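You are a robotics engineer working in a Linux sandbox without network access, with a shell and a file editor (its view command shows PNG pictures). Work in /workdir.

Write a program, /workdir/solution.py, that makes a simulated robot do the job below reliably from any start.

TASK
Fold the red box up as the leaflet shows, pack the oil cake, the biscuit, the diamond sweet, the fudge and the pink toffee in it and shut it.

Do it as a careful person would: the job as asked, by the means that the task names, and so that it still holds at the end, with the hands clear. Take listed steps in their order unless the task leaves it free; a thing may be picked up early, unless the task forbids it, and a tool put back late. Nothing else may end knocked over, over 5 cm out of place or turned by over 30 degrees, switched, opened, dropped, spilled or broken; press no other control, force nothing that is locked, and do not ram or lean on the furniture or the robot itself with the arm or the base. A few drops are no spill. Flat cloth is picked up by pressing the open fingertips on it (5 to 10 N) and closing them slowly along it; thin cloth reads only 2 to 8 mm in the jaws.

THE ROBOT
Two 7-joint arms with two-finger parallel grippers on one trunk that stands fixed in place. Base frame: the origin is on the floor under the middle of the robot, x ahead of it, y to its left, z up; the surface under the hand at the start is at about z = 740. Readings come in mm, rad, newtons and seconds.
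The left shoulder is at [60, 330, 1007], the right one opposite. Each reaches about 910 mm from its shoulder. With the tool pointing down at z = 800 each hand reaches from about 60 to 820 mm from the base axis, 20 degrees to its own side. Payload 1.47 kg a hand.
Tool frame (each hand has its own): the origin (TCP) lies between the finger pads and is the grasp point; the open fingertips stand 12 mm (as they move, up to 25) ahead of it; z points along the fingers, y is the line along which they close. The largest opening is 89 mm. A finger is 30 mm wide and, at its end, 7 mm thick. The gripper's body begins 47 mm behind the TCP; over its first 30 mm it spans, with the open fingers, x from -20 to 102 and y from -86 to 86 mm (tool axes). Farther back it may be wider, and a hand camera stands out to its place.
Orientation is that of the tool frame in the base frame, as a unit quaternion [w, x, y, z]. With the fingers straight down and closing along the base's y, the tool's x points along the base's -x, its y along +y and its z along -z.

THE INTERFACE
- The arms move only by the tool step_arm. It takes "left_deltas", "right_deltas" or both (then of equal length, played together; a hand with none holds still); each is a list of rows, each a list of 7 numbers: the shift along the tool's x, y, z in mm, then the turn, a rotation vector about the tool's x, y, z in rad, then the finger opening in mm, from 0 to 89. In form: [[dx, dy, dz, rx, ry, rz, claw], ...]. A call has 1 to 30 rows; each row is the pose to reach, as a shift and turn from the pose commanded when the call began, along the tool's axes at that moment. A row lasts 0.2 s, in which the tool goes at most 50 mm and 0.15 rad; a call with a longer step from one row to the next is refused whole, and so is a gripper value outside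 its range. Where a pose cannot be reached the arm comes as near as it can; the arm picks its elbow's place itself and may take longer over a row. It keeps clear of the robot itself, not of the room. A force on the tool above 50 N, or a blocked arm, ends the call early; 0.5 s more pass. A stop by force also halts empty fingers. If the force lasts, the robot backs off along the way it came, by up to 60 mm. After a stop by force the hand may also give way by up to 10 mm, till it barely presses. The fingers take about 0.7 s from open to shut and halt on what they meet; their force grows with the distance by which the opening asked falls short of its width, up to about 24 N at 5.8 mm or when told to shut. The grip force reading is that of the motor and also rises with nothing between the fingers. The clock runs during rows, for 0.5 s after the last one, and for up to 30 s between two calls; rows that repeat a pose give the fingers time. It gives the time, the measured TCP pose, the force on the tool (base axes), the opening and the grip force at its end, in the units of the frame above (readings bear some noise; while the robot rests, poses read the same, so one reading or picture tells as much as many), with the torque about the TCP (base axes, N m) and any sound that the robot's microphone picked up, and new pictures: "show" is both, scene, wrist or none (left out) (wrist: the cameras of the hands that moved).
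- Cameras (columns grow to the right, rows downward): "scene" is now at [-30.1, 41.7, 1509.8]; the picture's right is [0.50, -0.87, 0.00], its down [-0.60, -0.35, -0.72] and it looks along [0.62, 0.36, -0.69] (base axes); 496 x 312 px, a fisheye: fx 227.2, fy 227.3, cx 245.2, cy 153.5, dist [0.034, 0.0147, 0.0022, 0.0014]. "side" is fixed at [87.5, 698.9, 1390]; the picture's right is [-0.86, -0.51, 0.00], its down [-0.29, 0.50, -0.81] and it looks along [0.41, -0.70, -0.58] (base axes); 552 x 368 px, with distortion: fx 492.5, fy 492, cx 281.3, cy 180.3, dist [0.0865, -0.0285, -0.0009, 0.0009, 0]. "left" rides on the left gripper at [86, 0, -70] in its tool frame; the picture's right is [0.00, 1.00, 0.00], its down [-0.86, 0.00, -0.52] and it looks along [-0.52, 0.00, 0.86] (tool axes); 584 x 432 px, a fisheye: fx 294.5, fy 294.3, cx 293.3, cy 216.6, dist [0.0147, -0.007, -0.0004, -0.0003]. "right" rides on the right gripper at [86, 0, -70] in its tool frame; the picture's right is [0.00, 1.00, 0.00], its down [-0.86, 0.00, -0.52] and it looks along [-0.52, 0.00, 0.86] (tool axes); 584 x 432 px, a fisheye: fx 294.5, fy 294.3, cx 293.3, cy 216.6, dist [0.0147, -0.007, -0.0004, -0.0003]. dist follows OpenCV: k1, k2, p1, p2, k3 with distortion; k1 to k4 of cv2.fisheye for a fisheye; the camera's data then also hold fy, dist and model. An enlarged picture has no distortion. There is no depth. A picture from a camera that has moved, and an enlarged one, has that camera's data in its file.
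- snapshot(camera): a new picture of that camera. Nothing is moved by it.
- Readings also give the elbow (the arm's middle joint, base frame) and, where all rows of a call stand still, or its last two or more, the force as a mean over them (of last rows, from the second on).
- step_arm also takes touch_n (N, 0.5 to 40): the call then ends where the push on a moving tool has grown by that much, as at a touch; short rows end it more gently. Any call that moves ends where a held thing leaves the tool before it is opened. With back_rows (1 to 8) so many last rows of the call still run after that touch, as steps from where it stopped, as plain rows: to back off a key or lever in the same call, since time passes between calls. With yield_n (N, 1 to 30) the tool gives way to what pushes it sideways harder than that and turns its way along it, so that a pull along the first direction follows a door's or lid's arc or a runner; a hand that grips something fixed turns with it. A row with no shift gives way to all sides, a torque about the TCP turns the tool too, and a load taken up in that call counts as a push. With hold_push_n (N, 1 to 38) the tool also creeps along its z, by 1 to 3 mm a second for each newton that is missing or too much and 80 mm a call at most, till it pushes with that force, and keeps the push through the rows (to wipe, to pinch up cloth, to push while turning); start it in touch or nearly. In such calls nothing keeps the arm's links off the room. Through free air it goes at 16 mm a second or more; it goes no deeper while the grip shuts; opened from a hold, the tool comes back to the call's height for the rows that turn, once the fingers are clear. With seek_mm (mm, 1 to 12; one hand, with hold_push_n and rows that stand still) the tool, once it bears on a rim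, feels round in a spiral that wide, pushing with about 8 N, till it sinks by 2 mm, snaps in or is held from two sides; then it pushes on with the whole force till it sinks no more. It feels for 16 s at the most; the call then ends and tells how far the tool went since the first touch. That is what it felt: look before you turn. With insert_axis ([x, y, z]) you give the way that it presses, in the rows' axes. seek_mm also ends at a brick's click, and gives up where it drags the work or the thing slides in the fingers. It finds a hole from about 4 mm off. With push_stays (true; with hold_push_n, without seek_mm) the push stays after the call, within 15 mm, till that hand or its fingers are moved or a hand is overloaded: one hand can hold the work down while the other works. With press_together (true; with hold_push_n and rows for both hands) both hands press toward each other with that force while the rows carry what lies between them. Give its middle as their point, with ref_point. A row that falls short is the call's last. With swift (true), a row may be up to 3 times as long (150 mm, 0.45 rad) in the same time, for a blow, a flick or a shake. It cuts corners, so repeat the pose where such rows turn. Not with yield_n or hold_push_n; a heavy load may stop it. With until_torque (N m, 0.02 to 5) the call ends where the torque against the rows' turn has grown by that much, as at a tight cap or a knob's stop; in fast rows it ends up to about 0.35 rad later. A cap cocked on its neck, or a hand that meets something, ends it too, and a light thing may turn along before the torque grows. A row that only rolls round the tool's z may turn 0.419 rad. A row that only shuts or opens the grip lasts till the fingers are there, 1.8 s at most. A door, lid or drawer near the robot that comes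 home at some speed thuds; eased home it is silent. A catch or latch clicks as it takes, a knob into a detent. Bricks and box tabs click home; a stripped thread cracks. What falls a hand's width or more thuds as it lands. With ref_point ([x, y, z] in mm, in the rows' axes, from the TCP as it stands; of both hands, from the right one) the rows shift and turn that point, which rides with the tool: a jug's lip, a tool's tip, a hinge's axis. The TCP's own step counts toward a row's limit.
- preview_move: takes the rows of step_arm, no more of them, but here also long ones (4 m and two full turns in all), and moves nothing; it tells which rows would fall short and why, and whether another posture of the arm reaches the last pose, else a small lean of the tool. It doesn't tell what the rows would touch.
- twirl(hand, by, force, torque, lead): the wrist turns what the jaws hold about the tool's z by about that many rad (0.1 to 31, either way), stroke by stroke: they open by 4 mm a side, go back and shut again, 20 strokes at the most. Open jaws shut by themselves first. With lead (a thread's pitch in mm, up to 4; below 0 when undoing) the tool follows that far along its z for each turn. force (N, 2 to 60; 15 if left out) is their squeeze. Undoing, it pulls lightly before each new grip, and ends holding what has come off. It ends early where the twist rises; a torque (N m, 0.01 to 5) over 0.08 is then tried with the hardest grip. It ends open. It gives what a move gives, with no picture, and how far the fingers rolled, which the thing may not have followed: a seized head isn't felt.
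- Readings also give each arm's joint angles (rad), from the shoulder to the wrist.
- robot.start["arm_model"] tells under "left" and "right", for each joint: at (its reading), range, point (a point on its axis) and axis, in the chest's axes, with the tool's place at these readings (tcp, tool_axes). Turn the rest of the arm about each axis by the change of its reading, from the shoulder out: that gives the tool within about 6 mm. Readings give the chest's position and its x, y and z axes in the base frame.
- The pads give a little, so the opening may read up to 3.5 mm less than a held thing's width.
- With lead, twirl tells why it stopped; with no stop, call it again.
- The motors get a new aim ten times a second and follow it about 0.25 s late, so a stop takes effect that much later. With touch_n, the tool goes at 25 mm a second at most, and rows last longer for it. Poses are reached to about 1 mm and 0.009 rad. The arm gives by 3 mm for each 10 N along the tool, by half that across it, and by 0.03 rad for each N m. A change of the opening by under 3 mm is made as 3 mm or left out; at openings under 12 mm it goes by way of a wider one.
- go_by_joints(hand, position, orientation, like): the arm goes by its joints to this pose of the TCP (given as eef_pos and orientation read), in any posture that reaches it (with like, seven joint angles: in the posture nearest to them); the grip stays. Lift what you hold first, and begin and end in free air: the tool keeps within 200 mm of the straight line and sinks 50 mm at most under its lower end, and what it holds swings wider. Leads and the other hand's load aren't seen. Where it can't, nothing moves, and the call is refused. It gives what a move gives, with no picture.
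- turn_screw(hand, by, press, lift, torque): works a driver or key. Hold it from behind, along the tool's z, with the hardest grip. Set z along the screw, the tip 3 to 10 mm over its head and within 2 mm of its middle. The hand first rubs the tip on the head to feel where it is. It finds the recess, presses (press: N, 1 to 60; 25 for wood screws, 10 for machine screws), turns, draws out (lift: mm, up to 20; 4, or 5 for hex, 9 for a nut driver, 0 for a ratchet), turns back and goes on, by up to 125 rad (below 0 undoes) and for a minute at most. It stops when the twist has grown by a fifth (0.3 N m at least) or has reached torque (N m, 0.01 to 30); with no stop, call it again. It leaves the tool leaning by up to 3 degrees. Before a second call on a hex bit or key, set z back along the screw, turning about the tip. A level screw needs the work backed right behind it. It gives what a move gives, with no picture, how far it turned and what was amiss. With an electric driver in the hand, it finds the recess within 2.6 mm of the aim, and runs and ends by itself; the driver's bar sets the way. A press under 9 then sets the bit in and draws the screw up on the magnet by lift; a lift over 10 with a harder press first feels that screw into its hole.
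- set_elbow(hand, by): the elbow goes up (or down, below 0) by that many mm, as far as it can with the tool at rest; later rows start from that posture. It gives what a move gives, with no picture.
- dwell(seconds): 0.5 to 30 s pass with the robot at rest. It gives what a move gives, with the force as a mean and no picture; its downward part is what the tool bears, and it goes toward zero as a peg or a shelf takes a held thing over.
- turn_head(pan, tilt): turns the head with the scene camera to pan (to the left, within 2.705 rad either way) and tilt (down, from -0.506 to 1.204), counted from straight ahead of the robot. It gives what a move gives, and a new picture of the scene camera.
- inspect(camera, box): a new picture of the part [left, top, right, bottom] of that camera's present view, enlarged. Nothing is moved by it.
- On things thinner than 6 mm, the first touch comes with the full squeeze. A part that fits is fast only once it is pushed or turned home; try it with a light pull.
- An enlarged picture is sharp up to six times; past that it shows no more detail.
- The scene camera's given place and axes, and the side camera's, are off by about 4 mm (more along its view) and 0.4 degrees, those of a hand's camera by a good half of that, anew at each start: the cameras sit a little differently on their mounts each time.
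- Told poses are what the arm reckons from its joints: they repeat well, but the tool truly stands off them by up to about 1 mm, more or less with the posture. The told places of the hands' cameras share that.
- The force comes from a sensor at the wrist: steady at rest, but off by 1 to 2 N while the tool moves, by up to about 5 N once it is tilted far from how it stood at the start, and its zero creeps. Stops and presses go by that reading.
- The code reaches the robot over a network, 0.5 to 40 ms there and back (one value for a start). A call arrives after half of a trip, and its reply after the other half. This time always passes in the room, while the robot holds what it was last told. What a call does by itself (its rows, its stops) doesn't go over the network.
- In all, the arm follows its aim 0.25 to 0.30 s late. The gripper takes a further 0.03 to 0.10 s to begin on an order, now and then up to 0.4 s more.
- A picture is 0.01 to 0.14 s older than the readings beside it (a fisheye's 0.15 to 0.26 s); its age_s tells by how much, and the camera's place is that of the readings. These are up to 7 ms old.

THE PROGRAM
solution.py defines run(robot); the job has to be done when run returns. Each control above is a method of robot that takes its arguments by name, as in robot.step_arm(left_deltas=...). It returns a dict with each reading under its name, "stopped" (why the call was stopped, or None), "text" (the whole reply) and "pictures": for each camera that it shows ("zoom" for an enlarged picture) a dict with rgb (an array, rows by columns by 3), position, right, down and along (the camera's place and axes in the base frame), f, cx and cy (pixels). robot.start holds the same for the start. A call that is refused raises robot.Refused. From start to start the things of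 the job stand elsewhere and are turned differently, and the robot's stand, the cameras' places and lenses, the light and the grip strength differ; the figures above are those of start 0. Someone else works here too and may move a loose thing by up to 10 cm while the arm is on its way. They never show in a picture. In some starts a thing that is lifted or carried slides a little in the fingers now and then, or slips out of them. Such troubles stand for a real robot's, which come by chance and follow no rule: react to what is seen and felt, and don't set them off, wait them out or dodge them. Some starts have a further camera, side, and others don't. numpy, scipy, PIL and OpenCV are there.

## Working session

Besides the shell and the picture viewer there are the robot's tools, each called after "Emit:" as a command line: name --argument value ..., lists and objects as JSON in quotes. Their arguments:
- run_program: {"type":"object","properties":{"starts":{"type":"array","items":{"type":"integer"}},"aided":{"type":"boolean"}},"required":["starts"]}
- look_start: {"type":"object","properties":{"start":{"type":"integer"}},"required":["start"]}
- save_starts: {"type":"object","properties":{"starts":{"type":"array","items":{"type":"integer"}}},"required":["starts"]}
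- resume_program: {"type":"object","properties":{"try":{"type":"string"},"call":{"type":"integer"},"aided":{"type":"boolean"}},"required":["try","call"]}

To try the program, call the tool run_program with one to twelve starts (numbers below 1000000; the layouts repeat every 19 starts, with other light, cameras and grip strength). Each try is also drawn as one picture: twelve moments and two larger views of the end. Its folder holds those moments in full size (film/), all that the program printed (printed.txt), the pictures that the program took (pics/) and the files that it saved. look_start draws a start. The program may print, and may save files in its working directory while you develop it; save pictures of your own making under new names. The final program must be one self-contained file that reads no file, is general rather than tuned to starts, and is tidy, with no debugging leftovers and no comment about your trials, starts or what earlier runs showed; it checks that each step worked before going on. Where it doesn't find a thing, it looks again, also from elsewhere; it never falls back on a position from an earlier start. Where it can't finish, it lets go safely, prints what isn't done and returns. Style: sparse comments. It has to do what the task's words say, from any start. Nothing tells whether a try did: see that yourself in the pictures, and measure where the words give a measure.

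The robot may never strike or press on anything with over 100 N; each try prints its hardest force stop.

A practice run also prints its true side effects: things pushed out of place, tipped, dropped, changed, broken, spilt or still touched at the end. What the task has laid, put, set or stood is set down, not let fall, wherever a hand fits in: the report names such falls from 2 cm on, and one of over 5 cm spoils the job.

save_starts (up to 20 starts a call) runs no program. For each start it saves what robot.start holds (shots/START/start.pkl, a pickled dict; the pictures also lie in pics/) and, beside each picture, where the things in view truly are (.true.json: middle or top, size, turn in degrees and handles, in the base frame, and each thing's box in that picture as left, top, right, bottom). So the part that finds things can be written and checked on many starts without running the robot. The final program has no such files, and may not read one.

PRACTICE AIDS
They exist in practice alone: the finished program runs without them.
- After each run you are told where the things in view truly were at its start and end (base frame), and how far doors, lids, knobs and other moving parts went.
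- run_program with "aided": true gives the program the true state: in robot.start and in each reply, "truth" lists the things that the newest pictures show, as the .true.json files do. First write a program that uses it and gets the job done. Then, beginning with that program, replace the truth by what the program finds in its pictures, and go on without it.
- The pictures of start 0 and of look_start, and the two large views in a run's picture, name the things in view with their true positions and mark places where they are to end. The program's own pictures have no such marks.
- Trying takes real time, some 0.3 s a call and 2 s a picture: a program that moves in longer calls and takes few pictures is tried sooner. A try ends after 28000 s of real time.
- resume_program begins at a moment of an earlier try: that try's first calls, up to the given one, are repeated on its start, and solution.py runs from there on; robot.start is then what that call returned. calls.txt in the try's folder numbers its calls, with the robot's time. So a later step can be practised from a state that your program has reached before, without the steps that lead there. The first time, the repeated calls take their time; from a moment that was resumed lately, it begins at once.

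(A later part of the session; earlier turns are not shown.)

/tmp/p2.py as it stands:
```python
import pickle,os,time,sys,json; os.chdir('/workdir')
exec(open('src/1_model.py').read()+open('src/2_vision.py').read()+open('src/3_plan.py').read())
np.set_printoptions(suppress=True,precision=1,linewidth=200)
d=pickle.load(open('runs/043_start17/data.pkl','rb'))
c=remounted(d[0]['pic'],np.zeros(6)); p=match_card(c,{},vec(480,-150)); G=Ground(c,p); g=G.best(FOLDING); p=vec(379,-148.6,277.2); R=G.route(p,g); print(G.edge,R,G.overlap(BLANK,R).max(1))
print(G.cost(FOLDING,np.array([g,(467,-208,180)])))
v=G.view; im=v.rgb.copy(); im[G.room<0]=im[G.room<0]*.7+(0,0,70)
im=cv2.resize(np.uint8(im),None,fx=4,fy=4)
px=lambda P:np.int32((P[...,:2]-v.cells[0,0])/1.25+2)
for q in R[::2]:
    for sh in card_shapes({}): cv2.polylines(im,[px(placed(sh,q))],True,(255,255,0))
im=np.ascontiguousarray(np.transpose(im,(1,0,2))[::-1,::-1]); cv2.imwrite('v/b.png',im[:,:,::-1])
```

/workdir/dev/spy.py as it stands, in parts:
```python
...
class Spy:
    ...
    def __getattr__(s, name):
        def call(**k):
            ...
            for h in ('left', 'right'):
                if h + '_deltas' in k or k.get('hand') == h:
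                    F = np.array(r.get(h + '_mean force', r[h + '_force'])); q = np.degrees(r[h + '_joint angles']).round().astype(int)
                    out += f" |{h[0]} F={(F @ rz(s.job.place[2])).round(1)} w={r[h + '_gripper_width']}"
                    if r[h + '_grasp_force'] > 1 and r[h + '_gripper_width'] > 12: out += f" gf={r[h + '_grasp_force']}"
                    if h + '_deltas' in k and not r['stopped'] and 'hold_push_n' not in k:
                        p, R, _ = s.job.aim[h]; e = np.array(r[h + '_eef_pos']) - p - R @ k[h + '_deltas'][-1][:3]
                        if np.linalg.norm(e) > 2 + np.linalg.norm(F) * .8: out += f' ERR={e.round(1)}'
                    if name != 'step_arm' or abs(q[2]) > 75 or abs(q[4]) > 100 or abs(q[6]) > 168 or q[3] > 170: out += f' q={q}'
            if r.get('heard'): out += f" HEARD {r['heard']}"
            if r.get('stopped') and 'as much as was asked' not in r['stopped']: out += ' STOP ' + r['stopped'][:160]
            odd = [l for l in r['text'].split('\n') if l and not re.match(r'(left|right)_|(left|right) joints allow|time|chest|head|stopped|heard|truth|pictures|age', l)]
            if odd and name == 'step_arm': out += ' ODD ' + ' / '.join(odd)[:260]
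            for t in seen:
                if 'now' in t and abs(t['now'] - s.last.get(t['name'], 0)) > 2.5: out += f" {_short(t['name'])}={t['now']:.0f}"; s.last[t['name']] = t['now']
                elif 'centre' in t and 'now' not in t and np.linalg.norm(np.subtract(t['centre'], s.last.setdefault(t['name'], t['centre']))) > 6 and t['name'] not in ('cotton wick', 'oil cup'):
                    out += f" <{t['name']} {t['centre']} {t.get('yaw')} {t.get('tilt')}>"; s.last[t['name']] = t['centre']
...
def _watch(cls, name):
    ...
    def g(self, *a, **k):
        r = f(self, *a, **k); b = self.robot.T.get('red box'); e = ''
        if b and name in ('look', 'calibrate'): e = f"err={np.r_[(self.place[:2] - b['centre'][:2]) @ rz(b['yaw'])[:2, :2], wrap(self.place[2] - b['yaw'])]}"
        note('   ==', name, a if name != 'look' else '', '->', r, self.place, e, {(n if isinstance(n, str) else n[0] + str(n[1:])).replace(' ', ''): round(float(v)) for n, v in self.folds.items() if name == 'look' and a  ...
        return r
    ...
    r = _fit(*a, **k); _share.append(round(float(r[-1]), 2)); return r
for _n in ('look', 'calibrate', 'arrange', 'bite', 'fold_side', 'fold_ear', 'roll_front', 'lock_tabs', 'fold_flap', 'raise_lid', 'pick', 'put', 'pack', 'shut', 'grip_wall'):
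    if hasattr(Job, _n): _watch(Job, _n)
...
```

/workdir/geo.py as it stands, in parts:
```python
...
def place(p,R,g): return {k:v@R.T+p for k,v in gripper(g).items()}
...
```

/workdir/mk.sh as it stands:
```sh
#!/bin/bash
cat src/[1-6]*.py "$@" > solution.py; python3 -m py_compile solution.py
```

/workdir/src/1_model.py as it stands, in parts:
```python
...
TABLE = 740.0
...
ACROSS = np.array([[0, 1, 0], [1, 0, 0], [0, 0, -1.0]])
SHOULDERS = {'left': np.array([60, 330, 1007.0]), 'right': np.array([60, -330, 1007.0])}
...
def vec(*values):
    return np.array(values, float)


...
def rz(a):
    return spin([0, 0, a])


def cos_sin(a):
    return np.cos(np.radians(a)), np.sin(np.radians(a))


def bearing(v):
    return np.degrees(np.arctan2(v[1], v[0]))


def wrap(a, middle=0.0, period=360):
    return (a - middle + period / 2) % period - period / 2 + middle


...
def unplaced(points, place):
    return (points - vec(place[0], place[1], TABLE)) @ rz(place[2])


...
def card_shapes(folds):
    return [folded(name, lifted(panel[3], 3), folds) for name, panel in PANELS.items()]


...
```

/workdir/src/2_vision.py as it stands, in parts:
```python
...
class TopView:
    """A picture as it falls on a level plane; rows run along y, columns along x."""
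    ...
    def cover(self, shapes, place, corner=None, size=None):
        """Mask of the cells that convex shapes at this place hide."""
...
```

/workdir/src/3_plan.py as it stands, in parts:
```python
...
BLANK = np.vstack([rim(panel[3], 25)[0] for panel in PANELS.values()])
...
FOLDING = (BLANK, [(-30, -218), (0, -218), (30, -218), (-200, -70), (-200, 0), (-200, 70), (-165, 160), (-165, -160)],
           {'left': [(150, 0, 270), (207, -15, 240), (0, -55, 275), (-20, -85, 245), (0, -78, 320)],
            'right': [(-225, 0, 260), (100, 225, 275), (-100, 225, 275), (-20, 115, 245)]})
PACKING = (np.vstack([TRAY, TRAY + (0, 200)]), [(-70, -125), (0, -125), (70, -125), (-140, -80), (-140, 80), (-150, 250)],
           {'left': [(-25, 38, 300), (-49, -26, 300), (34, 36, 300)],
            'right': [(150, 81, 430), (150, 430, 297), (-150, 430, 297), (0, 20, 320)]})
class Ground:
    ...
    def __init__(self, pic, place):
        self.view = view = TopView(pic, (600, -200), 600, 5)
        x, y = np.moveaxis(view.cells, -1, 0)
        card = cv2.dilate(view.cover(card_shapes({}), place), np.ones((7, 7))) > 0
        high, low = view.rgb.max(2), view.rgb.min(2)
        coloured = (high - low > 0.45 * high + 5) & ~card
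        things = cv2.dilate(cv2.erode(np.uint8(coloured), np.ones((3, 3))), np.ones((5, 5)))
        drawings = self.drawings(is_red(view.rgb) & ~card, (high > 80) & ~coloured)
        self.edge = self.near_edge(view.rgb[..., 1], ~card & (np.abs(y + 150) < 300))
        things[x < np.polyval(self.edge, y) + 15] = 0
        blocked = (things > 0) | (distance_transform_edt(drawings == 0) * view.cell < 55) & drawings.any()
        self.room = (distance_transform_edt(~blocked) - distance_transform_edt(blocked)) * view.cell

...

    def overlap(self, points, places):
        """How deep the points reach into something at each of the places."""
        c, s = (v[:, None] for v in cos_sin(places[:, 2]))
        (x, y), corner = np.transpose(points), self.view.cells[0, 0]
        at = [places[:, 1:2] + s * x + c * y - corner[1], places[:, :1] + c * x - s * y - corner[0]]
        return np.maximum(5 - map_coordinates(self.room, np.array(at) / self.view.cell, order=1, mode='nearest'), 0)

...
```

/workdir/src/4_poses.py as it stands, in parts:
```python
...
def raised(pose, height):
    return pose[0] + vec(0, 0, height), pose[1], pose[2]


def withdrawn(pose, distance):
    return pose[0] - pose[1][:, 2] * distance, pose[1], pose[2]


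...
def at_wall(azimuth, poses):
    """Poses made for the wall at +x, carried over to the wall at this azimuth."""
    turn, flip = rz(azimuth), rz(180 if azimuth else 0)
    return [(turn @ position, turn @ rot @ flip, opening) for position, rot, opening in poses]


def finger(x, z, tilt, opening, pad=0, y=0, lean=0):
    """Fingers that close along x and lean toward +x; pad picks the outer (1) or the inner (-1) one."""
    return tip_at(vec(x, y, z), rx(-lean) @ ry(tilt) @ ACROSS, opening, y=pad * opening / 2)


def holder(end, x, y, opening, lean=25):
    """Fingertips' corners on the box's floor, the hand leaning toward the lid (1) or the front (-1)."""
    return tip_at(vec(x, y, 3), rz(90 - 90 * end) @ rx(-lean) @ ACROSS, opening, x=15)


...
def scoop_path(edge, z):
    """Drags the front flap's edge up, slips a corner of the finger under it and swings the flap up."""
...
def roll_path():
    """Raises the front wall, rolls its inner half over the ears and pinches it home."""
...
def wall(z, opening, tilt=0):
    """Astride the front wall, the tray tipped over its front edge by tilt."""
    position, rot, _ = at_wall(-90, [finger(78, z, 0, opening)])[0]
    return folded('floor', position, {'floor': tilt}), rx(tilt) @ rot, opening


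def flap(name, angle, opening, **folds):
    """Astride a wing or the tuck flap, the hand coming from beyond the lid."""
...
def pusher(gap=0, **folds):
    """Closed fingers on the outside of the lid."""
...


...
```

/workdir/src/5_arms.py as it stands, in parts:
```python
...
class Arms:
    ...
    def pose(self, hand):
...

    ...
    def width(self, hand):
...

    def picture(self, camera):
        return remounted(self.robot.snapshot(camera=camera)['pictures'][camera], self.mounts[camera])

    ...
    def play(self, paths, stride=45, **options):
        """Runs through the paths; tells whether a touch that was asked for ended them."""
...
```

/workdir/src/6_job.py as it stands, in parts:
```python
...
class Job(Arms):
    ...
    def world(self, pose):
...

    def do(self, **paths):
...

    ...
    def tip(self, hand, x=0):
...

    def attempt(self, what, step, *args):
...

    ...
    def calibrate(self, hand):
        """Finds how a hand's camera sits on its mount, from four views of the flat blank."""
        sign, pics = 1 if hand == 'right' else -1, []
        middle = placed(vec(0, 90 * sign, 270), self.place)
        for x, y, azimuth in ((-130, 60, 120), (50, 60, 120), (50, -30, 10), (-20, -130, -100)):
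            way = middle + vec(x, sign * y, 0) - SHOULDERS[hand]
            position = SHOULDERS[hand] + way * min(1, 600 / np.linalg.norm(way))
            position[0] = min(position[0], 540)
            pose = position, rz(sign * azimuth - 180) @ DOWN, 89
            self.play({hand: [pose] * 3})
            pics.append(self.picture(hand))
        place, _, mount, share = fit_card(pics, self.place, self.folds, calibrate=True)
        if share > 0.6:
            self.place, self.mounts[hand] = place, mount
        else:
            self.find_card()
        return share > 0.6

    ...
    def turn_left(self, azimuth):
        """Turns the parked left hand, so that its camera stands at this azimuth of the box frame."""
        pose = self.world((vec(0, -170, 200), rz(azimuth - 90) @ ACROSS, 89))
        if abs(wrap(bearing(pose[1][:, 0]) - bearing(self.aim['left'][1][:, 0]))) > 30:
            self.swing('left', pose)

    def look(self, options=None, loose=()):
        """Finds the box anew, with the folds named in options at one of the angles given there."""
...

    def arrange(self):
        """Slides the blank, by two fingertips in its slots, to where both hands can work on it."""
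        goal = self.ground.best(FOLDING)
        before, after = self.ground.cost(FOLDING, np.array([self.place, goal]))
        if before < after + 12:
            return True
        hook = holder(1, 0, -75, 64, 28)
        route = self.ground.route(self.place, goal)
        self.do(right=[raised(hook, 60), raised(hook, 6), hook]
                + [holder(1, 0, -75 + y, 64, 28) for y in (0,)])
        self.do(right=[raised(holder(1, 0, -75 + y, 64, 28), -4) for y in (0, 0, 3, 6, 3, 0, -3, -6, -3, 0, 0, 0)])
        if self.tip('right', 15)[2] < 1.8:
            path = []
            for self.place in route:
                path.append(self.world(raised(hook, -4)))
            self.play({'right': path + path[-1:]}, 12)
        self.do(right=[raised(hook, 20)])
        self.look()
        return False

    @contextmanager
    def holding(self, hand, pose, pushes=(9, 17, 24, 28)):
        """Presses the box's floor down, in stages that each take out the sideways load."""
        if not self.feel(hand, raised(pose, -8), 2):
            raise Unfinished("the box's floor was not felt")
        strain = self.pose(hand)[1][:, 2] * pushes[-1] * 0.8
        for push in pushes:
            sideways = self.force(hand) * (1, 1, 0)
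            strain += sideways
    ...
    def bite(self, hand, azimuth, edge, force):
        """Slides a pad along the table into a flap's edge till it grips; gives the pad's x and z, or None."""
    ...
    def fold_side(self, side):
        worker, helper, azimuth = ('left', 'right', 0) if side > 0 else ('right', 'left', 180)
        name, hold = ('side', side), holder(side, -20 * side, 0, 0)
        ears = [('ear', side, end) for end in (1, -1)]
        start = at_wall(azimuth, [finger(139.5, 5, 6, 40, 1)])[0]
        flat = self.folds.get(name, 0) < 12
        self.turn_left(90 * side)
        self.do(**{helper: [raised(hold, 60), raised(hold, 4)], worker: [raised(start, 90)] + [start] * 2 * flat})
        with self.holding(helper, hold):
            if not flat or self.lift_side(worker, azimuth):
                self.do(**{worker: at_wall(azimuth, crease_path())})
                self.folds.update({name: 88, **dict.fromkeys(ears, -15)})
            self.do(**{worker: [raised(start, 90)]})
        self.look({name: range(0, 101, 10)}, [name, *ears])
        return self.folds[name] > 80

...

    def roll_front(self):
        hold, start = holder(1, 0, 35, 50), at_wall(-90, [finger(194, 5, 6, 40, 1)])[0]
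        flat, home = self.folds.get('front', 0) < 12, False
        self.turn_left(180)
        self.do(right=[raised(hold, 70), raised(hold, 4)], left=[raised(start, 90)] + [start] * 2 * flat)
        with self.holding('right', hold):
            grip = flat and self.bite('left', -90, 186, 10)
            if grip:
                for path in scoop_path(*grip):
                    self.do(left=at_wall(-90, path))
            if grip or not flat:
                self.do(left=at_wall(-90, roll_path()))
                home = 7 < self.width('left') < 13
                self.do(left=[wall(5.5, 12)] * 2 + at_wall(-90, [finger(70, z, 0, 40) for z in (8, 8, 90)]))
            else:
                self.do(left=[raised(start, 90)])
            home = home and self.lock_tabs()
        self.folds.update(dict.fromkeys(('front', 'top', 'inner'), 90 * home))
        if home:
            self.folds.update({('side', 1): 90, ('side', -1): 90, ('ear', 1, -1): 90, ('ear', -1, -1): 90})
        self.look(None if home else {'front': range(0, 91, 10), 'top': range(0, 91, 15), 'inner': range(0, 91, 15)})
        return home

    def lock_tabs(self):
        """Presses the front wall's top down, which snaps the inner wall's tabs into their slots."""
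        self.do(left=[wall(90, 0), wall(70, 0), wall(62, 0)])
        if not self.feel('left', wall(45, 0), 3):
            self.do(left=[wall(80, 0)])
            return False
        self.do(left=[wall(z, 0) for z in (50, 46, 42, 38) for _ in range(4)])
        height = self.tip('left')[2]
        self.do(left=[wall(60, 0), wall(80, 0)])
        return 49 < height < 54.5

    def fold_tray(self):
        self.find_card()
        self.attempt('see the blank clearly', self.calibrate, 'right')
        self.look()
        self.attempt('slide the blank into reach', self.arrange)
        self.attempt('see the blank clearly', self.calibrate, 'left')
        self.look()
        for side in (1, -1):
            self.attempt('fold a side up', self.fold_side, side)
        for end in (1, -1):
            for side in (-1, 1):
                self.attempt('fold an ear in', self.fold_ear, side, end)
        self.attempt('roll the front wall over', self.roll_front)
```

View /workdir/v/b.png

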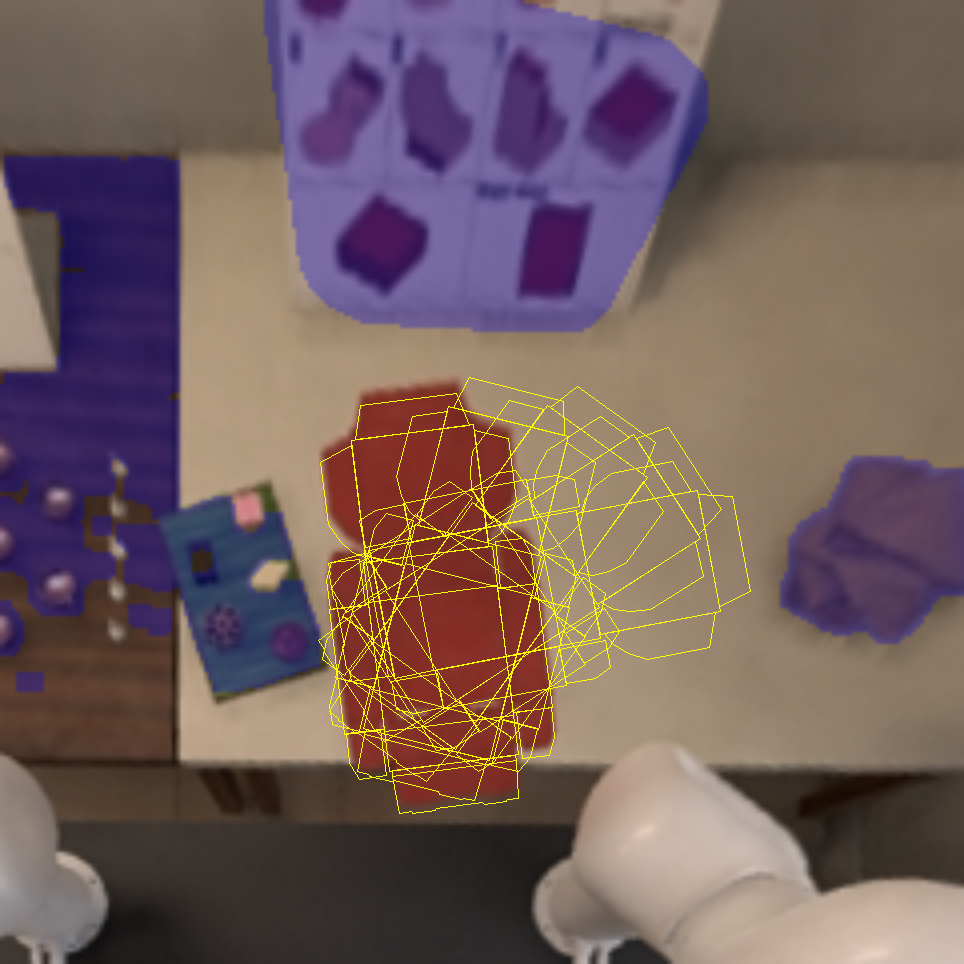

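```bash
cd /workdir; python3 - <<'E'
s=open('src/3_plan.py').read()
s=s.replace("card = cv2.dilate(view.cover(card_shapes({}), place), np.ones((7, 7))) > 0",
 "card = (cv2.dilate(view.cover(card_shapes({}), place), np.ones((7, 7))) > 0) & (view.rgb.argmax(2) == 0)")
s=s.replace("self.view = view = TopView(pic, (600, -200), 600, 5)","self.view = view = TopView(pic, (600, -200), 600, 5)\n        self.corner = view.cells[0, 0].copy()")
a=s.index("    def overlap("); 
s=s[:a]+'''    def overlap(self, points, places, margin):
        """How far the points come within the margin of something, at each of the places."""
        c, s = (v[:, None] for v in cos_sin(places[:, 2]))
        (x, y), shifts = np.transpose(points), places[:, :2] - self.corner
        at = np.array([shifts[:, 1:] + s * x + c * y, shifts[:, :1] + c * x - s * y]) / self.view.cell
        return np.maximum(margin - map_coordinates(self.room, at, order=1, mode='nearest'), 0)

    def cost(self, work, places):
        card, hands, wrists = work
        total = (((places - (450, -130, 180)) / (15, 25, 2)) ** 2).sum(1)
        for points, margin, weight in ((card, 0, 0.3), (card, 20, 0.02), (hands, 0, 2), (hands, 25, 0.05)):
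            total += weight * self.overlap(points, places, margin).max(1) ** 2
        total += np.maximum(np.polyval(self.edge, places[:, 1]) + 150 - places[:, 0], 0) ** 2 / 4
        c, s = cos_sin(places[:, 2])
        for hand, points in wrists.items():
            for x, y, z in points:
                wrist = np.c_[places[:, 0] + c * x - s * y, places[:, 1] + s * x + c * y, 0 * c + TABLE + z]
                span = np.linalg.norm(wrist - SHOULDERS[hand], axis=1)
                total += (np.maximum(span - 675, 0) ** 2 + np.maximum(260 - span, 0) ** 2) / 8
        return total

    def best(self, work):
        places = np.mgrid[360:540:10, -330:-40:6, 168:204:4].reshape(3, -1).T.astype(float)
        return places[self.cost(work, places).argmin()]

    def route(self, start, goal):
        """Places along which the blank slides from start to goal, bent around what is in the way."""
        def bent(x):
            return np.vstack([start, x.reshape(-1, 3), goal])

        def strain(x):
            stretch = np.diff(bent(x), axis=0) * (1, 1, 2)
            return np.r_[stretch.ravel(), self.overlap(BLANK, bent(x)[1:-1], 35).max(1)]

        return bent(least_squares(strain, np.linspace(start, goal, 14)[1:-1].ravel(), max_nfev=60).x)


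'''
open('src/3_plan.py','w').write(s)

s=open('src/6_job.py').read()
s=s.replace('''        if share > 0.6:
            self.place, self.mounts[hand] = place, mount
''','''        if share > 0.6:
            self.ground.corner += np.clip(place[:2] - self.place[:2], -10, 10)
            self.place, self.mounts[hand] = place, mount
''')
a=s.index("    def arrange("); b=s.index("    @contextmanager")
s=s[:a]+'''    def is_handy(self):
        now, best = self.ground.cost(FOLDING, np.array([self.place, self.ground.best(FOLDING)]))
        return now < best + 25

    def arrange(self):
        """Slides the blank, by two fingertips in its slots, to where both hands can work on it."""
        if self.is_handy():
            return True
        hook = holder(1, 0, -75, 64, 28)
        self.do(right=[raised(hook, z) for z in (60, 6, 0)])
        self.do(right=[raised(holder(1, 0, -75 + y, 64, 28), -4) for y in (0, 0, 3, 6, 3, 0, -3, -6, -3, 0, 0, 0)])
        if self.tip('right', 15)[2] < 1.8:
            path = []
            for self.place in self.ground.route(self.place, self.ground.best(FOLDING)):
                path.append(self.world(raised(hook, -4)))
            self.play({'right': path + path[-1:]}, 12)
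        self.do(right=[raised(hook, 20)])
        self.look()
        return self.is_handy()

'''+s[b:]
s=s.replace("[name, *ears])","[name])")
s=s.replace('''        ears = [('ear', side, end) for end in (1, -1)]
''','').replace("self.folds.update({name: 88, **dict.fromkeys(ears, -15)})","self.folds.update({name: 88, ('ear', side, 1): -17, ('ear', side, -1): -17})")
a=s.index("    def roll_front("); b=s.index("    def lock_tabs")
s=s[:a]+'''    def lift_front(self):
        hold, start = holder(1, 0, 35, 50), at_wall(-90, [finger(194, 5, 6, 40, 1)])[0]
        self.turn_left(180)
        self.do(right=[raised(hold, 70), raised(hold, 4)], left=[raised(start, 90), start, start])
        with self.holding('right', hold):
            grip = self.bite('left', -90, 186, 10)
            for path in scoop_path(*grip) if grip else [[raised(start, 90)]]:
                self.do(left=at_wall(-90, path))
        self.folds.update(front=21 * bool(grip), top=5, inner=5)
        self.look({'front': range(0, 41, 10)}, ['front'])
        return self.folds['front'] > 10

    def roll_front(self):
        hold, path = holder(1, 0, 35, 50), at_wall(-90, roll_path())
        self.turn_left(180)
        self.do(right=[raised(hold, 70), raised(hold, 4)], left=[raised(path[0], 80), path[0]])
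        with self.holding('right', hold):
            self.do(left=path)
            home = 7 < self.width('left') < 13
            self.do(left=[wall(5.5, 12)] * 2 + at_wall(-90, [finger(70, z, 0, 40) for z in (8, 8, 90)]))
            home = home and self.lock_tabs()
        if home:
            self.folds.update(dict.fromkeys(['front', 'top', 'inner', ('side', 1), ('side', -1)], 90))
        self.look(None if home else dict.fromkeys(('front', 'top', 'inner'), range(0, 91, 10)))
        return home

'''+s[b:]
s=s.replace('''        if abs(wrap(bearing(pose[1][:, 0]) - bearing(self.aim['left'][1][:, 0]))) > 30:
''','''        if abs(wrap(bearing(pose[1][:, 0]) - bearing(self.aim['left'][1][:, 0]))) > 30 or self.is_twisted('left'):
''')
s=s.replace('''        self.attempt('roll the front wall over', self.roll_front)
''','''        self.attempt('lift the front flap', self.lift_front)
        self.attempt('roll the front wall over', self.roll_front)

    # ------------------------------------------------------------ the lid

    def grip_wall(self):
        self.turn_left(180)
        self.do(left=[wall(80, 40), wall(12, 40), wall(12, 0), wall(12, 0)])
        if 7 < self.width('left') < 13:
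            return True
        self.release_wall()
        self.look()
        return False

    def release_wall(self):
        self.do(left=[wall(12, 30)] * 3 + [wall(90, 30)])

    def tip_tray(self, tilts, **others):
        self.do(left=[wall(12, 0, tilt) for tilt in tilts], **others)

    def take_flap(self, name):
        """Grips a wing or the tuck flap and raises the lid by it; a lid that lies low is tipped up first."""
        back, angle = self.folds.get('back', 0), self.folds.get(name, 0)
        tilt = max(0, 30 - back) * (back < 10)
        opening, back = (60, back) if tilt else (89, max(back + 5, 35))
        start = flap(name, angle, opening, floor=tilt, back=back)
        self.do(right=[raised(withdrawn(start, 100), 60)])
        if tilt:
            self.tip_tray(np.linspace(0, tilt, 8))
        self.do(right=[withdrawn(start, 80), start] + [flap(name, angle, 0, floor=tilt, back=back)] * 2)
        held = 1.5 < self.width('right') < 6
        if not held:
            self.do(right=[start, start, withdrawn(start, 80)])
        if tilt:
            steps = np.linspace(0, 1, 7)
            follow = [flap(name, angle, 0, floor=tilt * (1 - t), back=back + (50 - back) * t) for t in steps]
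            self.tip_tray(tilt * (1 - steps), **{'right': follow} if held else {})
        return held

    def fold_wing(self, side):
        name = ('wing', side)
        if not self.take_flap(name):
            return False
        back = 50 if side > 0 else 45
        if self.folds.get('back', 0) < 25:
            self.do(right=[flap(name, 0, 0, back=a) for a in [*range(50, 90, 7), *[90] * 12, *range(85, 50, -7)]])
            self.folds['back'] = 32
        self.do(right=[flap(name, a, 4, back=back) for a in [0, 0, 0, *np.linspace(0, 90, 12)]])
        self.do(right=[flap(name, a, 0, back=back) for a in [90, 90, *np.linspace(90, 142, 9), *[142] * 40]])
        held = self.width('right') > 1.5
        free = flap(name, 85, 40, back=back)
        self.do(right=[flap(name, a, 4, back=back) for a in np.linspace(142, 85, 7)] + [free, free, withdrawn(free, 90)])
        self.folds[name] = 83 * held
        return held

    def fold_tuck(self):
        if not self.take_flap('tuck'):
            return False
        angles = [*np.linspace(0, 145, 15), *[145] * 40]
        self.do(right=[flap('tuck', a, 0, back=np.interp(a, (0, 60, 145), (35, 32, 6))) for a in angles])
        held = self.width('right') > 1.5
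        free = flap('tuck', 85, 50, back=15)
        self.do(right=[flap('tuck', *a[:2], back=a[2]) for a in np.linspace((140, 0, 8), (85, 0, 15), 7)]
                + [free, free, withdrawn(free, 70)])
        self.folds.update(tuck=85 * held, back=13)
        return held

    def raise_lid(self):
        """Tips the tray to get under the lid, and creases the back wall so that the lid stays up."""
        start = pusher(30, floor=25, back=13)
        self.do(right=[raised(withdrawn(start, 70), 40)])
        self.tip_tray(np.linspace(0, 25, 7), right=[withdrawn(start, 70)])
        self.do(right=[start, pusher(floor=25, back=13)])
        tilts = np.linspace(25, 0, 6)
        self.tip_tray(tilts, right=[pusher(floor=tilt, back=45 - 1.28 * tilt) for tilt in tilts])
        self.do(right=[pusher(back=back, lid=lid) for back, lid in [*np.linspace((45, 0), (90, 15), 10), *[(90, 15)] * 15]])
        self.do(right=[pusher(gap, back=back, lid=lid) for gap, back, lid in np.linspace((0, 90, 15), (15, 40, 5), 7)])
        self.folds.update(back=55, lid=5)

    def fold_lid(self):
        self.attempt('grip the front wall', self.grip_wall)
        path = []
        for self.place in np.linspace(self.place, self.ground.best(PACKING), 6):
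            path.append(self.world(wall(12, 0)))
        self.play({'left': path + path[-1:]}, 12)
        self.do(right=[(vec(60, 250, 260), flap(('wing', 1), 0, 60, back=80)[1], 60)])
        for side in (1, -1):
            self.attempt('fold a wing in', self.fold_wing, side)
        self.attempt('fold the tuck flap', self.fold_tuck)
        self.raise_lid()
        self.release_wall()
''')
open('src/6_job.py','w').write(s)

s=open('src/5_arms.py').read()
s=s.replace('''    def picture(''','''    def is_twisted(self, hand):
        joints = np.degrees(self.reply[hand + '_joint angles'])
        return max(abs(joints[0]), abs(joints[2])) > 140 or abs(joints[4]) > 80

    def picture(''')
open('src/5_arms.py','w').write(s)
s=open('dev/spy.py').read()
s=s.replace("'fold_flap',","'fold_wing', 'fold_tuck', 'lift_front',")
s=s.replace("abs(q[2]) > 75 or abs(q[4]) > 100","abs(q[0]) > 160 or abs(q[2]) > 160 or abs(q[4]) > 100")
s=s.replace("""r = f(self, *a, **k); b""","""r = f(self, *a, **k); r_ = np.round(r, 1) if isinstance(r, tuple) else r; b""").replace("'->', r, self.place","'->', r_, self.place")
open('dev/spy.py','w').write(s)
E
cat > dev/t1.py <<'E'


def run(robot):
    self = Job(robot); self.fold_tray(); self.fold_lid()
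    self.do(left=[(vec(0, -170, 200), rz(90) @ ACROSS, 89)])
    for p, az in (((0, 150, 330), 180), ((0, 20, 300), 180), ((-60, 60, 300), 150), ((0, 100, 330), 90)):
        self.do(right=[raised((unplaced(self.aim['right'][0], self.place) * (1, 1, 0), rz(-self.place[2]) @ self.aim['right'][1], 89), 330)] + [(vec(*p), rz(az - 90) @ ACROSS, 89)] * 3); self.picture('right')
    self.do(right=[(vec(0, 400, 300), rz(90) @ ACROSS, 89)]); self.picture('scene'); self.picture('left')
    for p, az in (((0, -60, 200), 180), ((0, -100, 200), 270), ((0, 0, 200), 270)):
        self.do(left=[(vec(*p), rz(az - 90) @ ACROSS, 89)] * 3); self.picture('left')
E
python3 /tmp/p2.py 2>&1 | tail -1; sed -i 's/G.overlap(BLANK,R)/G.overlap(BLANK,R,35)/' /tmp/p.py /tmp/p2.py; python3 /tmp/p2.py; python3 /tmp/p.py | cut -c1-200;  ./mk.sh dev/t1.py dev/spy.py
```

```text
TypeError: Ground.overlap() missing 1 required positional argument: 'margin'
(np.float64(0.0), np.float64(245.0)) [[ 379.  -148.6  277.2]
 [ 385.9 -159.2  270.3]
 [ 392.7 -167.9  263.6]
 [ 399.6 -176.7  256.8]
 [ 406.5 -185.4  250. ]
 [ 413.4 -194.1  243.3]
 [ 420.7 -201.8  235.9]
 [ 427.9 -207.7  228.3]
 [ 435.2 -213.6  220.8]
 [ 442.5 -218.9  212.9]
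 [ 449.9 -220.8  204.5]
 [ 456.6 -220.   196.3]
 [ 463.3 -219.3  188.1]
 [ 470.  -228.   180. ]] [17.7  1.9  0.   0.   0.   1.1  1.8  0.   0.6  3.4  2.7  0.   9.4 14.5]
[18.1 46.8]
0 [465. -95. 173.] [ -0.1 190. ] [400. -66. 184.] [24.7] [ 440. -132.  180.] [0.5] [19.   7.6  3.   1.2  0.5  0.2  0.1  0.   0.   0.   0.   0.   0.   0. ] 0.5
1 [ 465. -105.  269.] [  0. 235.] [ 450. -126.  180.] [0.] [ 450. -132.  180.] [0.] [51.5 21.3  9.2  2.3  0.   0.   0.   0.   0.   0.   0.   2.4  5.1 12.5] 0.5
2 [ 545. -230.  194.] [  0. 190.] [ 450. -240.  180.] [19.8] [ 450. -156.  180.] [1.2] [16.   6.   2.3  1.   1.   2.2  4.3  4.8  3.9  4.   4.5  5.4  6.9 16.4] 0.5
3 [ 385. -165.  224.] [  0. 235.] [ 440. -174.  180.] [4.] [ 440. -138.  180.] [0.5] [ 0.   0.   0.   0.   0.   0.   0.   0.   0.   1.9  2.9  1.7  4.8 19.5] 0.5
4 [ 540. -225.  161.] [ -0. 240.] [ 420. -198.  180.] [11.6] [ 450. -150.  180.] [0.6] [ 7.1  3.3  1.8  0.4  0.1  0.2  0.   0.   0.   0.   0.7  2.1  6.1 18.3] 0.5
5 [360. -40. 191.] [  0. 190.] [ 450. -132.  180.] [0.] [ 450. -132.  180.] [0.] [ 0.   0.   0.   0.   0.   0.   0.   0.   0.   0.   0.   0.   3.3 13.5] 0.5
6 [ 465. -115.  206.] [  0. 200.] [ 440. -150.  180.] [2.3] [ 450. -132.  180.] [0.] [44.5 12.3  4.6  1.8  0.4  0.   0.   0.   0.   0.   0.   0.   0.   0. ] 0.5
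7 [ 520. -290.  173.] [  0. 290.] [ 450. -276.  180.] [36.6] [ 440. -174.  180.] [10.8] [17.   6.6  2.7  1.1  0.5  0.3  0.2  0.3  0.2  0.2  0.2  0.3  0.9  2.5] 0.6
8 [ 485. -195.  236.] [  0. 240.] [ 450. -156.  180.] [1.1] [ 450. -132.  180.] [0.] [16.   3.3  0.   0.   0.   0.   0.   0.   0.   0.   0.   0.   0.2  8. ] 0.4
9 [ 420. -110.  251.] [  0. 235.] [ 450. -192.  180.] [6.2] [ 450. -132.  180.] [0.] [3.6 1.1 0.  0.  1.6 0.5 1.1 0.  0.  0.  1.5 0.  0.  0. ] 0.5
10 [455. -70. 236.] [  0. 290.] [ 450. -132.  180.] [0.] [ 450. -132.  180.] [0.] [0. 0. 0. 0. 0. 0. 0. 0. 0. 0. 0. 0. 0. 0.] 0.4
11 [430. -15. 245.] [  0. 230.] [450. -90. 180.] [2.6] [ 450. -132.  180.] [0.] [16.9  7.5  3.4  0.6  0.   0.   0.8  1.2  0.   0.   0.   3.   6.  16.5] 0.5
12 [ 375. -165.  260.] [  0. 240.] [ 430. -204.  180.] [11.3] [ 450. -150.  180.] [0.6] [0.  0.  0.  0.  0.  0.  0.  0.  0.  0.  0.  0.  1.9 6.8] 0.5
13 [410. -30. 263.] [  0. 190.] [ 450. -132.  180.] [0.] [ 450. -132.  180.] [0.] [24.6  0.7  0.   0.   0.   0.   0.   0.   0.   0.   0.   0.   1.5 13.5] 0.4
14 [ 525. -135.  170.] [  0. 240.] [ 450. -150.  180.] [0.6] [ 450. -132.  180.] [0.] [0. 0. 0. 0. 0. 0. 0. 0. 0. 0. 0. 0. 0. 0.] 0.4
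15 [ 515. -210.  167.] [  0. 240.] [ 440. -216.  180.] [17.4] [ 450. -132.  180.] [0.] [18.4  8.2  8.4 10.   9.4  8.2  6.9  6.4  6.2  5.7  5.8  5.9 11.1 27.5] 0.6
16 [ 585. -225.  197.] [  0. 245.] [ 440. -150.  180.] [1.3] [ 450. -132.  180.] [0.] [0. 0. 0. 0. 0. 0. 0. 0. 0. 0. 0. 0. 0. 0.] 0.4
17 [ 390. -150.  275.] [  0. 245.] [ 450. -234.  180.] [18.1] [ 450. -156.  180.] [1.1] [21.6  5.8  0.1  0.   0.   1.6  2.4  0.   0.9  5.4  1.6  4.2  7.4 15.5] 0.5
18 [ 390. -150.  245.] [  0. 190.] [ 440. -156.  180.] [1.5] [ 450. -132.  180.] [0.] [11.4  1.   0.   0.   0.   0.   0.   0.   0.   0.   0.   0.   0.   4. ] 0.5
```

Emit:
run_program --starts '[0,7,17,1]' --aided true

```text
start 0: the program ran to its end; ended at 25 s after 14 calls; force stops 0; side effects: none; picture: runs/044_start0/film.png
truly, at the start (base frame, mm): red box middle [463.0, -102.0, 741.0], turned 172.0 degrees; oil cake middle [423.0, 190.0, 762.0], turned -88.0 degrees; red box inside top [462.0, -103.0, 743.0], turned 172.0 degrees; biscuit middle [462.0, 263.0, 756.0], turned -88.0 degrees; diamond sweet middle [505.0, 193.0, 756.0], turned -80.0 degrees; fudge middle [544.0, 266.0, 758.0], turned -4.0 degrees; pink toffee middle [587.0, 196.0, 757.0], turned -95.0 degrees; cotton wick middle [495.0, 402.0, 757.0], turned 90.0 degrees; oil cup middle [496.0, 474.0, 751.0], turned 90.0 degrees; cotton wick middle [445.0, 402.0, 757.0], turned 90.0 degrees; cotton wick middle [545.0, 402.0, 757.0], turned 90.0 degrees; cotton wick middle [395.0, 402.0, 757.0], turned 90.0 degrees; oil cup middle [392.0, 474.0, 751.0], turned 90.0 degrees; oil cup middle [444.0, 550.0, 751.0], turned 90.0 degrees; cotton wick middle [345.0, 402.0, 757.0], turned 90.0 degrees; oil cup middle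 [548.0, 550.0, 751.0], turned 90.0 degrees
truly, at the end (base frame, mm): red box middle [463.0, -102.0, 741.0], turned 172.0 degrees; oil cake middle [423.0, 190.0, 762.0], turned -88.0 degrees; red box inside top [462.0, -103.0, 743.0], turned 172.0 degrees; biscuit middle [462.0, 263.0, 756.0], turned -88.0 degrees; diamond sweet middle [505.0, 193.0, 756.0], turned -80.0 degrees; fudge middle [544.0, 266.0, 758.0], turned -4.0 degrees; pink toffee middle [587.0, 196.0, 757.0], turned -95.0 degrees; red box lid middle [435.0, -308.0, 741.0], turned to 0.0 degrees (shut 90.0, open 0.0); red box lid flap middle [422.0, -404.0, 741.0], turned to 0.0 degrees (shut 90.0, open 0.0); red box right lid wing middle [339.0, -298.0, 741.0], turned to 0.0 degrees (shut 90.0, open 0.0); red box left lid wing middle [530.0, -324.0, 741.0], turned to 0.0 degrees (shut 90.0, open 0.0); red box back wall middle [448.0, -207.0, 741.0], turned to -0.0 degrees (shut 90.0, open 0.0); red box right back ear middle [343.0, -193.0, 741.0], turned to 0.0 degrees (shut 90.0, open 0.0); red box left back ear middle [554.0, -221.0, 741.0], turned to 0.0 degrees (shut 90.0, open 0.0); oil cup middle [340.0, 550.0, 751.0], turned 90.0 degrees; oil cup middle [392.0, 474.0, 751.0], turned 90.0 degrees
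truly, parts that move: red box right front ear turns from 90 (shut) to 0 (open) degrees: -0 at the start, -0 to -0 on the way, -0 at the end; red box right side turns from 90 (shut) to 0 (open) degrees: -0 at the start, -0 to -0 on the way, -0 at the end; red box front wall turns from 90 (shut) to 0 (open) degrees: -0 at the start, -0 to -0 on the way, -0 at the end; red box lid flap turns from 90 (shut) to 0 (open) degrees: 0 at the start, 0 to 0 on the way, 0 at the end; red box right back ear turns from 90 (shut) to 0 (open) degrees: 0 at the start, 0 to 0 on the way, 0 at the end; red box back wall turns from 90 (shut) to 0 (open) degrees: -0 at the start, -0 to -0 on the way, -0 at the end; red box right lid wing turns from 90 (shut) to 0 (open) degrees: 0 at the start, 0 to 0 on the way, 0 at the end; red box left side turns from 90 (shut) to 0 (open) degrees: -0 at the start, -0 to -0 on the way, -0 at the end

start 7: the program ran to its end; ended at 20 s after 14 calls; force stops 0; side effects: none; picture: runs/044_start7/film.png
truly, at the start (base frame, mm): red box middle [514.0, -292.0, 741.0], turned 173.0 degrees; oil cake middle [599.0, 124.0, 762.0], turned 109.0 degrees; red box inside top [514.0, -294.0, 743.0], turned 173.0 degrees; biscuit middle [584.0, 43.0, 756.0], turned 109.0 degrees; diamond sweet middle [521.0, 97.0, 756.0], turned 117.0 degrees; fudge middle [506.0, 16.0, 758.0], turned -167.0 degrees; pink toffee middle [444.0, 70.0, 757.0], turned 102.0 degrees; red box left side middle [620.0, -305.0, 741.0], turned to -0.0 degrees (shut 90.0, open 0.0); red box front wall middle [526.0, -186.0, 741.0], turned to -0.0 degrees (shut 90.0, open 0.0); red box left front ear middle [632.0, -198.0, 741.0], turned to -0.0 degrees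 (shut 90.0, open 0.0); red box wall top middle [529.0, -158.0, 741.0], turned to -0.0 degrees (shut 90.0, open 0.0); red box inner wall middle [533.0, -130.0, 741.0], turned to 0.0 degrees (shut 90.0, open 0.0); red box back wall middle [502.0, -399.0, 741.0], turned to -0.0 degrees (shut 90.0, open 0.0); red box right side middle [408.0, -280.0, 741.0], turned to -0.0 degrees (shut 90.0, open 0.0); red box left back ear middle [608.0, -410.0, 741.0], turned to 0.0 degrees (shut 90.0, open 0.0); red box right front ear middle [420.0, -174.0, 741.0], turned to -0.0 degrees (shut 90.0, open 0.0)
truly, at the end (base frame, mm): red box middle [514.0, -292.0, 741.0], turned 173.0 degrees; oil cake middle [599.0, 124.0, 762.0], turned 109.0 degrees; red box inside top [514.0, -294.0, 743.0], turned 173.0 degrees; biscuit middle [584.0, 43.0, 756.0], turned 109.0 degrees; diamond sweet middle [521.0, 97.0, 756.0], turned 117.0 degrees; fudge middle [506.0, 16.0, 758.0], turned -167.0 degrees; pink toffee middle [444.0, 70.0, 757.0], turned 102.0 degrees; red box lid middle [490.0, -499.0, 741.0], turned to 0.0 degrees (shut 90.0, open 0.0); red box lid flap middle [479.0, -596.0, 741.0], turned to 0.0 degrees (shut 90.0, open 0.0); red box left lid wing middle [586.0, -514.0, 741.0], turned to 0.0 degrees (shut 90.0, open 0.0); red box right lid wing middle [394.0, -492.0, 741.0], turned to 0.0 degrees (shut 90.0, open 0.0); red box back wall middle [502.0, -399.0, 741.0], turned to -0.0 degrees (shut 90.0, open 0.0); red box left back ear middle [608.0, -410.0, 741.0], turned to 0.0 degrees (shut 90.0, open 0.0); red box right back ear middle [396.0, -386.0, 741.0], turned to 0.0 degrees (shut 90.0, open 0.0); yellow t-shirt middle [552.0, -740.0, 762.0], its own corners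 (two of the hem, then the upper outer ends) [[502.0, -763.0, 743.0], [556.0, -734.0, 742.0], [585.0, -802.0, 741.0], [508.0, -625.0, 741.0]], the middle of its top edge [598.0, -705.0, 742.0], 22% lying open; bulbous stem middle [440.0, 630.0, 768.0], turned 90.0 degrees
truly, parts that move: red box left side turns from 90 (shut) to 0 (open) degrees: -0 at the start, -0 to -0 on the way, -0 at the end; red box front wall turns from 90 (shut) to 0 (open) degrees: -0 at the start, -0 to -0 on the way, -0 at the end; red box left front ear turns from 90 (shut) to 0 (open) degrees: -0 at the start, -0 to -0 on the way, -0 at the end; red box wall top turns from 90 (shut) to 0 (open) degrees: -0 at the start, -0 to -0 on the way, -0 at the end; red box inner wall turns from 90 (shut) to 0 (open) degrees: 0 at the start, 0 to 0 on the way, 0 at the end; red box back wall turns from 90 (shut) to 0 (open) degrees: -0 at the start, -0 to -0 on the way, -0 at the end; red box right side turns from 90 (shut) to 0 (open) degrees: -0 at the start, -0 to -0 on the way, -0 at the end; red box left back ear turns from 90 (shut) to 0 (open) degrees: 0 at the start, 0 to 0 on the way, 0 at the end

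start 17: the program ran to its end; ended at 21 s after 14 calls; force stops 0; side effects: none; picture: runs/044_start17/film.png
truly, at the start (base frame, mm): red box middle [381.0, -150.0, 741.0], turned -83.0 degrees; oil cake middle [380.0, 39.0, 762.0], turned -72.0 degrees; red box inside top [383.0, -149.0, 743.0], turned -83.0 degrees; biscuit middle [396.0, 120.0, 756.0], turned -72.0 degrees; diamond sweet middle [458.0, 65.0, 756.0], turned -64.0 degrees; fudge middle [474.0, 146.0, 758.0], turned 12.0 degrees; pink toffee middle [535.0, 90.0, 757.0], turned -79.0 degrees; red box back wall middle [487.0, -136.0, 741.0], turned to -0.0 degrees (shut 90.0, open 0.0); cotton wick middle [445.0, 252.0, 757.0], turned 90.0 degrees; cotton wick middle [395.0, 252.0, 757.0], turned 90.0 degrees; cotton wick middle [495.0, 252.0, 757.0], turned 90.0 degrees; leaf-lined board middle [446.0, 99.0, 744.0], turned -72.0 degrees; red box left back ear middle [472.0, -30.0, 741.0], turned to 0.0 degrees (shut 90.0, open 0.0); red box left side middle [367.0, -44.0, 741.0], turned to 0.0 degrees (shut 90.0, open 0.0); red box right back ear middle [500.0, -241.0, 741.0], turned to 0.0 degrees (shut 90.0, open 0.0); red box right side middle [395.0, -255.0, 741.0], turned to -0.0 degrees (shut 90.0, open 0.0)
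truly, at the end (base frame, mm): red box middle [381.0, -150.0, 741.0], turned -83.0 degrees; oil cake middle [380.0, 39.0, 762.0], turned -72.0 degrees; red box inside top [383.0, -149.0, 743.0], turned -83.0 degrees; biscuit middle [396.0, 120.0, 756.0], turned -72.0 degrees; diamond sweet middle [458.0, 65.0, 756.0], turned -64.0 degrees; fudge middle [474.0, 146.0, 758.0], turned 12.0 degrees; pink toffee middle [535.0, 90.0, 757.0], turned -79.0 degrees; red box right back ear middle [500.0, -241.0, 741.0], turned to 0.0 degrees (shut 90.0, open 0.0); red box right side middle [395.0, -255.0, 741.0], turned to -0.0 degrees (shut 90.0, open 0.0); red box back wall middle [487.0, -136.0, 741.0], turned to -0.0 degrees (shut 90.0, open 0.0); red box right lid wing middle [603.0, -218.0, 741.0], turned to 0.0 degrees (shut 90.0, open 0.0); red box right front ear middle [288.0, -269.0, 741.0], turned to -0.0 degrees (shut 90.0, open 0.0); oil cup middle [390.0, 400.0, 751.0], turned 90.0 degrees; red box lid middle [587.0, -123.0, 741.0], turned to 0.0 degrees (shut 90.0, open 0.0); red box front wall middle [275.0, -163.0, 741.0], turned to -0.0 degrees (shut 90.0, open 0.0); red box wall top middle [247.0, -167.0, 741.0], turned to -0.0 degrees (shut 90.0, open 0.0)
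truly, parts that move: red box back wall turns from 90 (shut) to 0 (open) degrees: -0 at the start, -0 to -0 on the way, -0 at the end; red box left back ear turns from 90 (shut) to 0 (open) degrees: 0 at the start, 0 to 0 on the way, 0 at the end; red box left side turns from 90 (shut) to 0 (open) degrees: 0 at the start, 0 to 0 on the way, 0 at the end; red box right back ear turns from 90 (shut) to 0 (open) degrees: 0 at the start, 0 to 0 on the way, 0 at the end; red box right side turns from 90 (shut) to 0 (open) degrees: -0 at the start, -0 to -0 on the way, -0 at the end; red box lid turns from 90 (shut) to 0 (open) degrees: 0 at the start, 0 to 0 on the way, 0 at the end; red box front wall turns from 90 (shut) to 0 (open) degrees: -0 at the start, -0 to -0 on the way, -0 at the end; red box left lid wing turns from 90 (shut) to 0 (open) degrees: 0 at the start, 0 to 0 on the way, 0 at the end

start 1: the program ran to its end; ended at 22 s after 14 calls; force stops 0; side effects: none; picture: runs/044_start1/film.png
truly, at the start (base frame, mm): red box middle [466.0, -104.0, 741.0], turned -91.0 degrees; oil cake middle [642.0, 264.0, 762.0], turned 102.0 degrees; red box inside top [468.0, -104.0, 743.0], turned -91.0 degrees; biscuit middle [617.0, 185.0, 756.0], turned 102.0 degrees; diamond sweet middle [562.0, 247.0, 756.0], turned 110.0 degrees; fudge middle [536.0, 168.0, 758.0], turned -174.0 degrees; pink toffee middle [482.0, 230.0, 757.0], turned 95.0 degrees; red box back wall middle [573.0, -106.0, 741.0], turned to -0.0 degrees (shut 90.0, open 0.0); red box left back ear middle [574.0, 1.0, 741.0], turned to 0.0 degrees (shut 90.0, open 0.0); red box left side middle [468.0, 3.0, 741.0], turned to -0.0 degrees (shut 90.0, open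 0.0); cotton wick middle [445.0, 352.0, 757.0], turned 90.0 degrees; cotton wick middle [395.0, 352.0, 757.0], turned 90.0 degrees; cotton wick middle [495.0, 352.0, 757.0], turned 90.0 degrees; red box right back ear middle [570.0, -212.0, 741.0], turned to 0.0 degrees (shut 90.0, open 0.0); red box right side middle [464.0, -210.0, 741.0], turned to -0.0 degrees (shut 90.0, open 0.0); red box lid middle [674.0, -108.0, 741.0], turned to 0.0 degrees (shut 90.0, open 0.0)
truly, at the end (base frame, mm): red box middle [466.0, -104.0, 741.0], turned -91.0 degrees; oil cake middle [642.0, 264.0, 762.0], turned 102.0 degrees; red box inside top [468.0, -104.0, 743.0], turned -91.0 degrees; biscuit middle [617.0, 185.0, 756.0], turned 102.0 degrees; diamond sweet middle [562.0, 247.0, 756.0], turned 110.0 degrees; fudge middle [536.0, 168.0, 758.0], turned -174.0 degrees; pink toffee middle [482.0, 230.0, 757.0], turned 95.0 degrees; red box right back ear middle [570.0, -212.0, 741.0], turned to 0.0 degrees (shut 90.0, open 0.0); red box right side middle [464.0, -210.0, 741.0], turned to -0.0 degrees (shut 90.0, open 0.0); red box back wall middle [573.0, -106.0, 741.0], turned to -0.0 degrees (shut 90.0, open 0.0); red box right lid wing middle [675.0, -204.0, 741.0], turned to 0.0 degrees (shut 90.0, open 0.0); oil cup middle [390.0, 500.0, 751.0], turned 90.0 degrees; red box right front ear middle [356.0, -208.0, 741.0], turned to -0.0 degrees (shut 90.0, open 0.0); red box lid middle [674.0, -108.0, 741.0], turned to 0.0 degrees (shut 90.0, open 0.0); oil cup middle [442.0, 424.0, 751.0], turned 90.0 degrees; cotton wick middle [395.0, 352.0, 757.0], turned 90.0 degrees
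truly, parts that move: red box back wall turns from 90 (shut) to 0 (open) degrees: -0 at the start, -0 to -0 on the way, -0 at the end; red box left back ear turns from 90 (shut) to 0 (open) degrees: 0 at the start, 0 to 0 on the way, 0 at the end; red box left side turns from 90 (shut) to 0 (open) degrees: -0 at the start, -0 to -0 on the way, -0 at the end; red box right back ear turns from 90 (shut) to 0 (open) degrees: 0 at the start, 0 to 0 on the way, 0 at the end; red box right side turns from 90 (shut) to 0 (open) degrees: -0 at the start, -0 to -0 on the way, -0 at the end; red box lid turns from 90 (shut) to 0 (open) degrees: 0 at the start, 0 to 0 on the way, 0 at the end; red box front wall turns from 90 (shut) to 0 (open) degrees: -0 at the start, -0 to -0 on the way, -0 at the end; red box left lid wing turns from 90 (shut) to 0 (open) degrees: 0 at the start, 0 to 0 on the way, 0 at the end
```

```bash
cd /workdir; tail -8 runs/044_start0/log.txt | cut -c1-200; python3 -m pyflakes --version; python3 -m pylint --version
```

```text
               ~~~~^^^^^^^
  File "solution.py", line 1012, in g
    r = f(self, *a, **k); r_ = np.round(r, 1) if isinstance(r, tuple) else r; b = self.robot.T.get('red box'); e = ''
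  File "solution.py", line 664, in calibrate
    self.ground.corner += np.clip(place[:2] - self.place[:2], -10, 10)
numpy._core._exceptions._UFuncOutputCastingError: Cannot cast ufunc 'add' output from dtype('float64') to dtype('int64') with casting rule 'same_kind'
real 36
python3.13: No module named pyflakes
python3.13: No module named pylint
```

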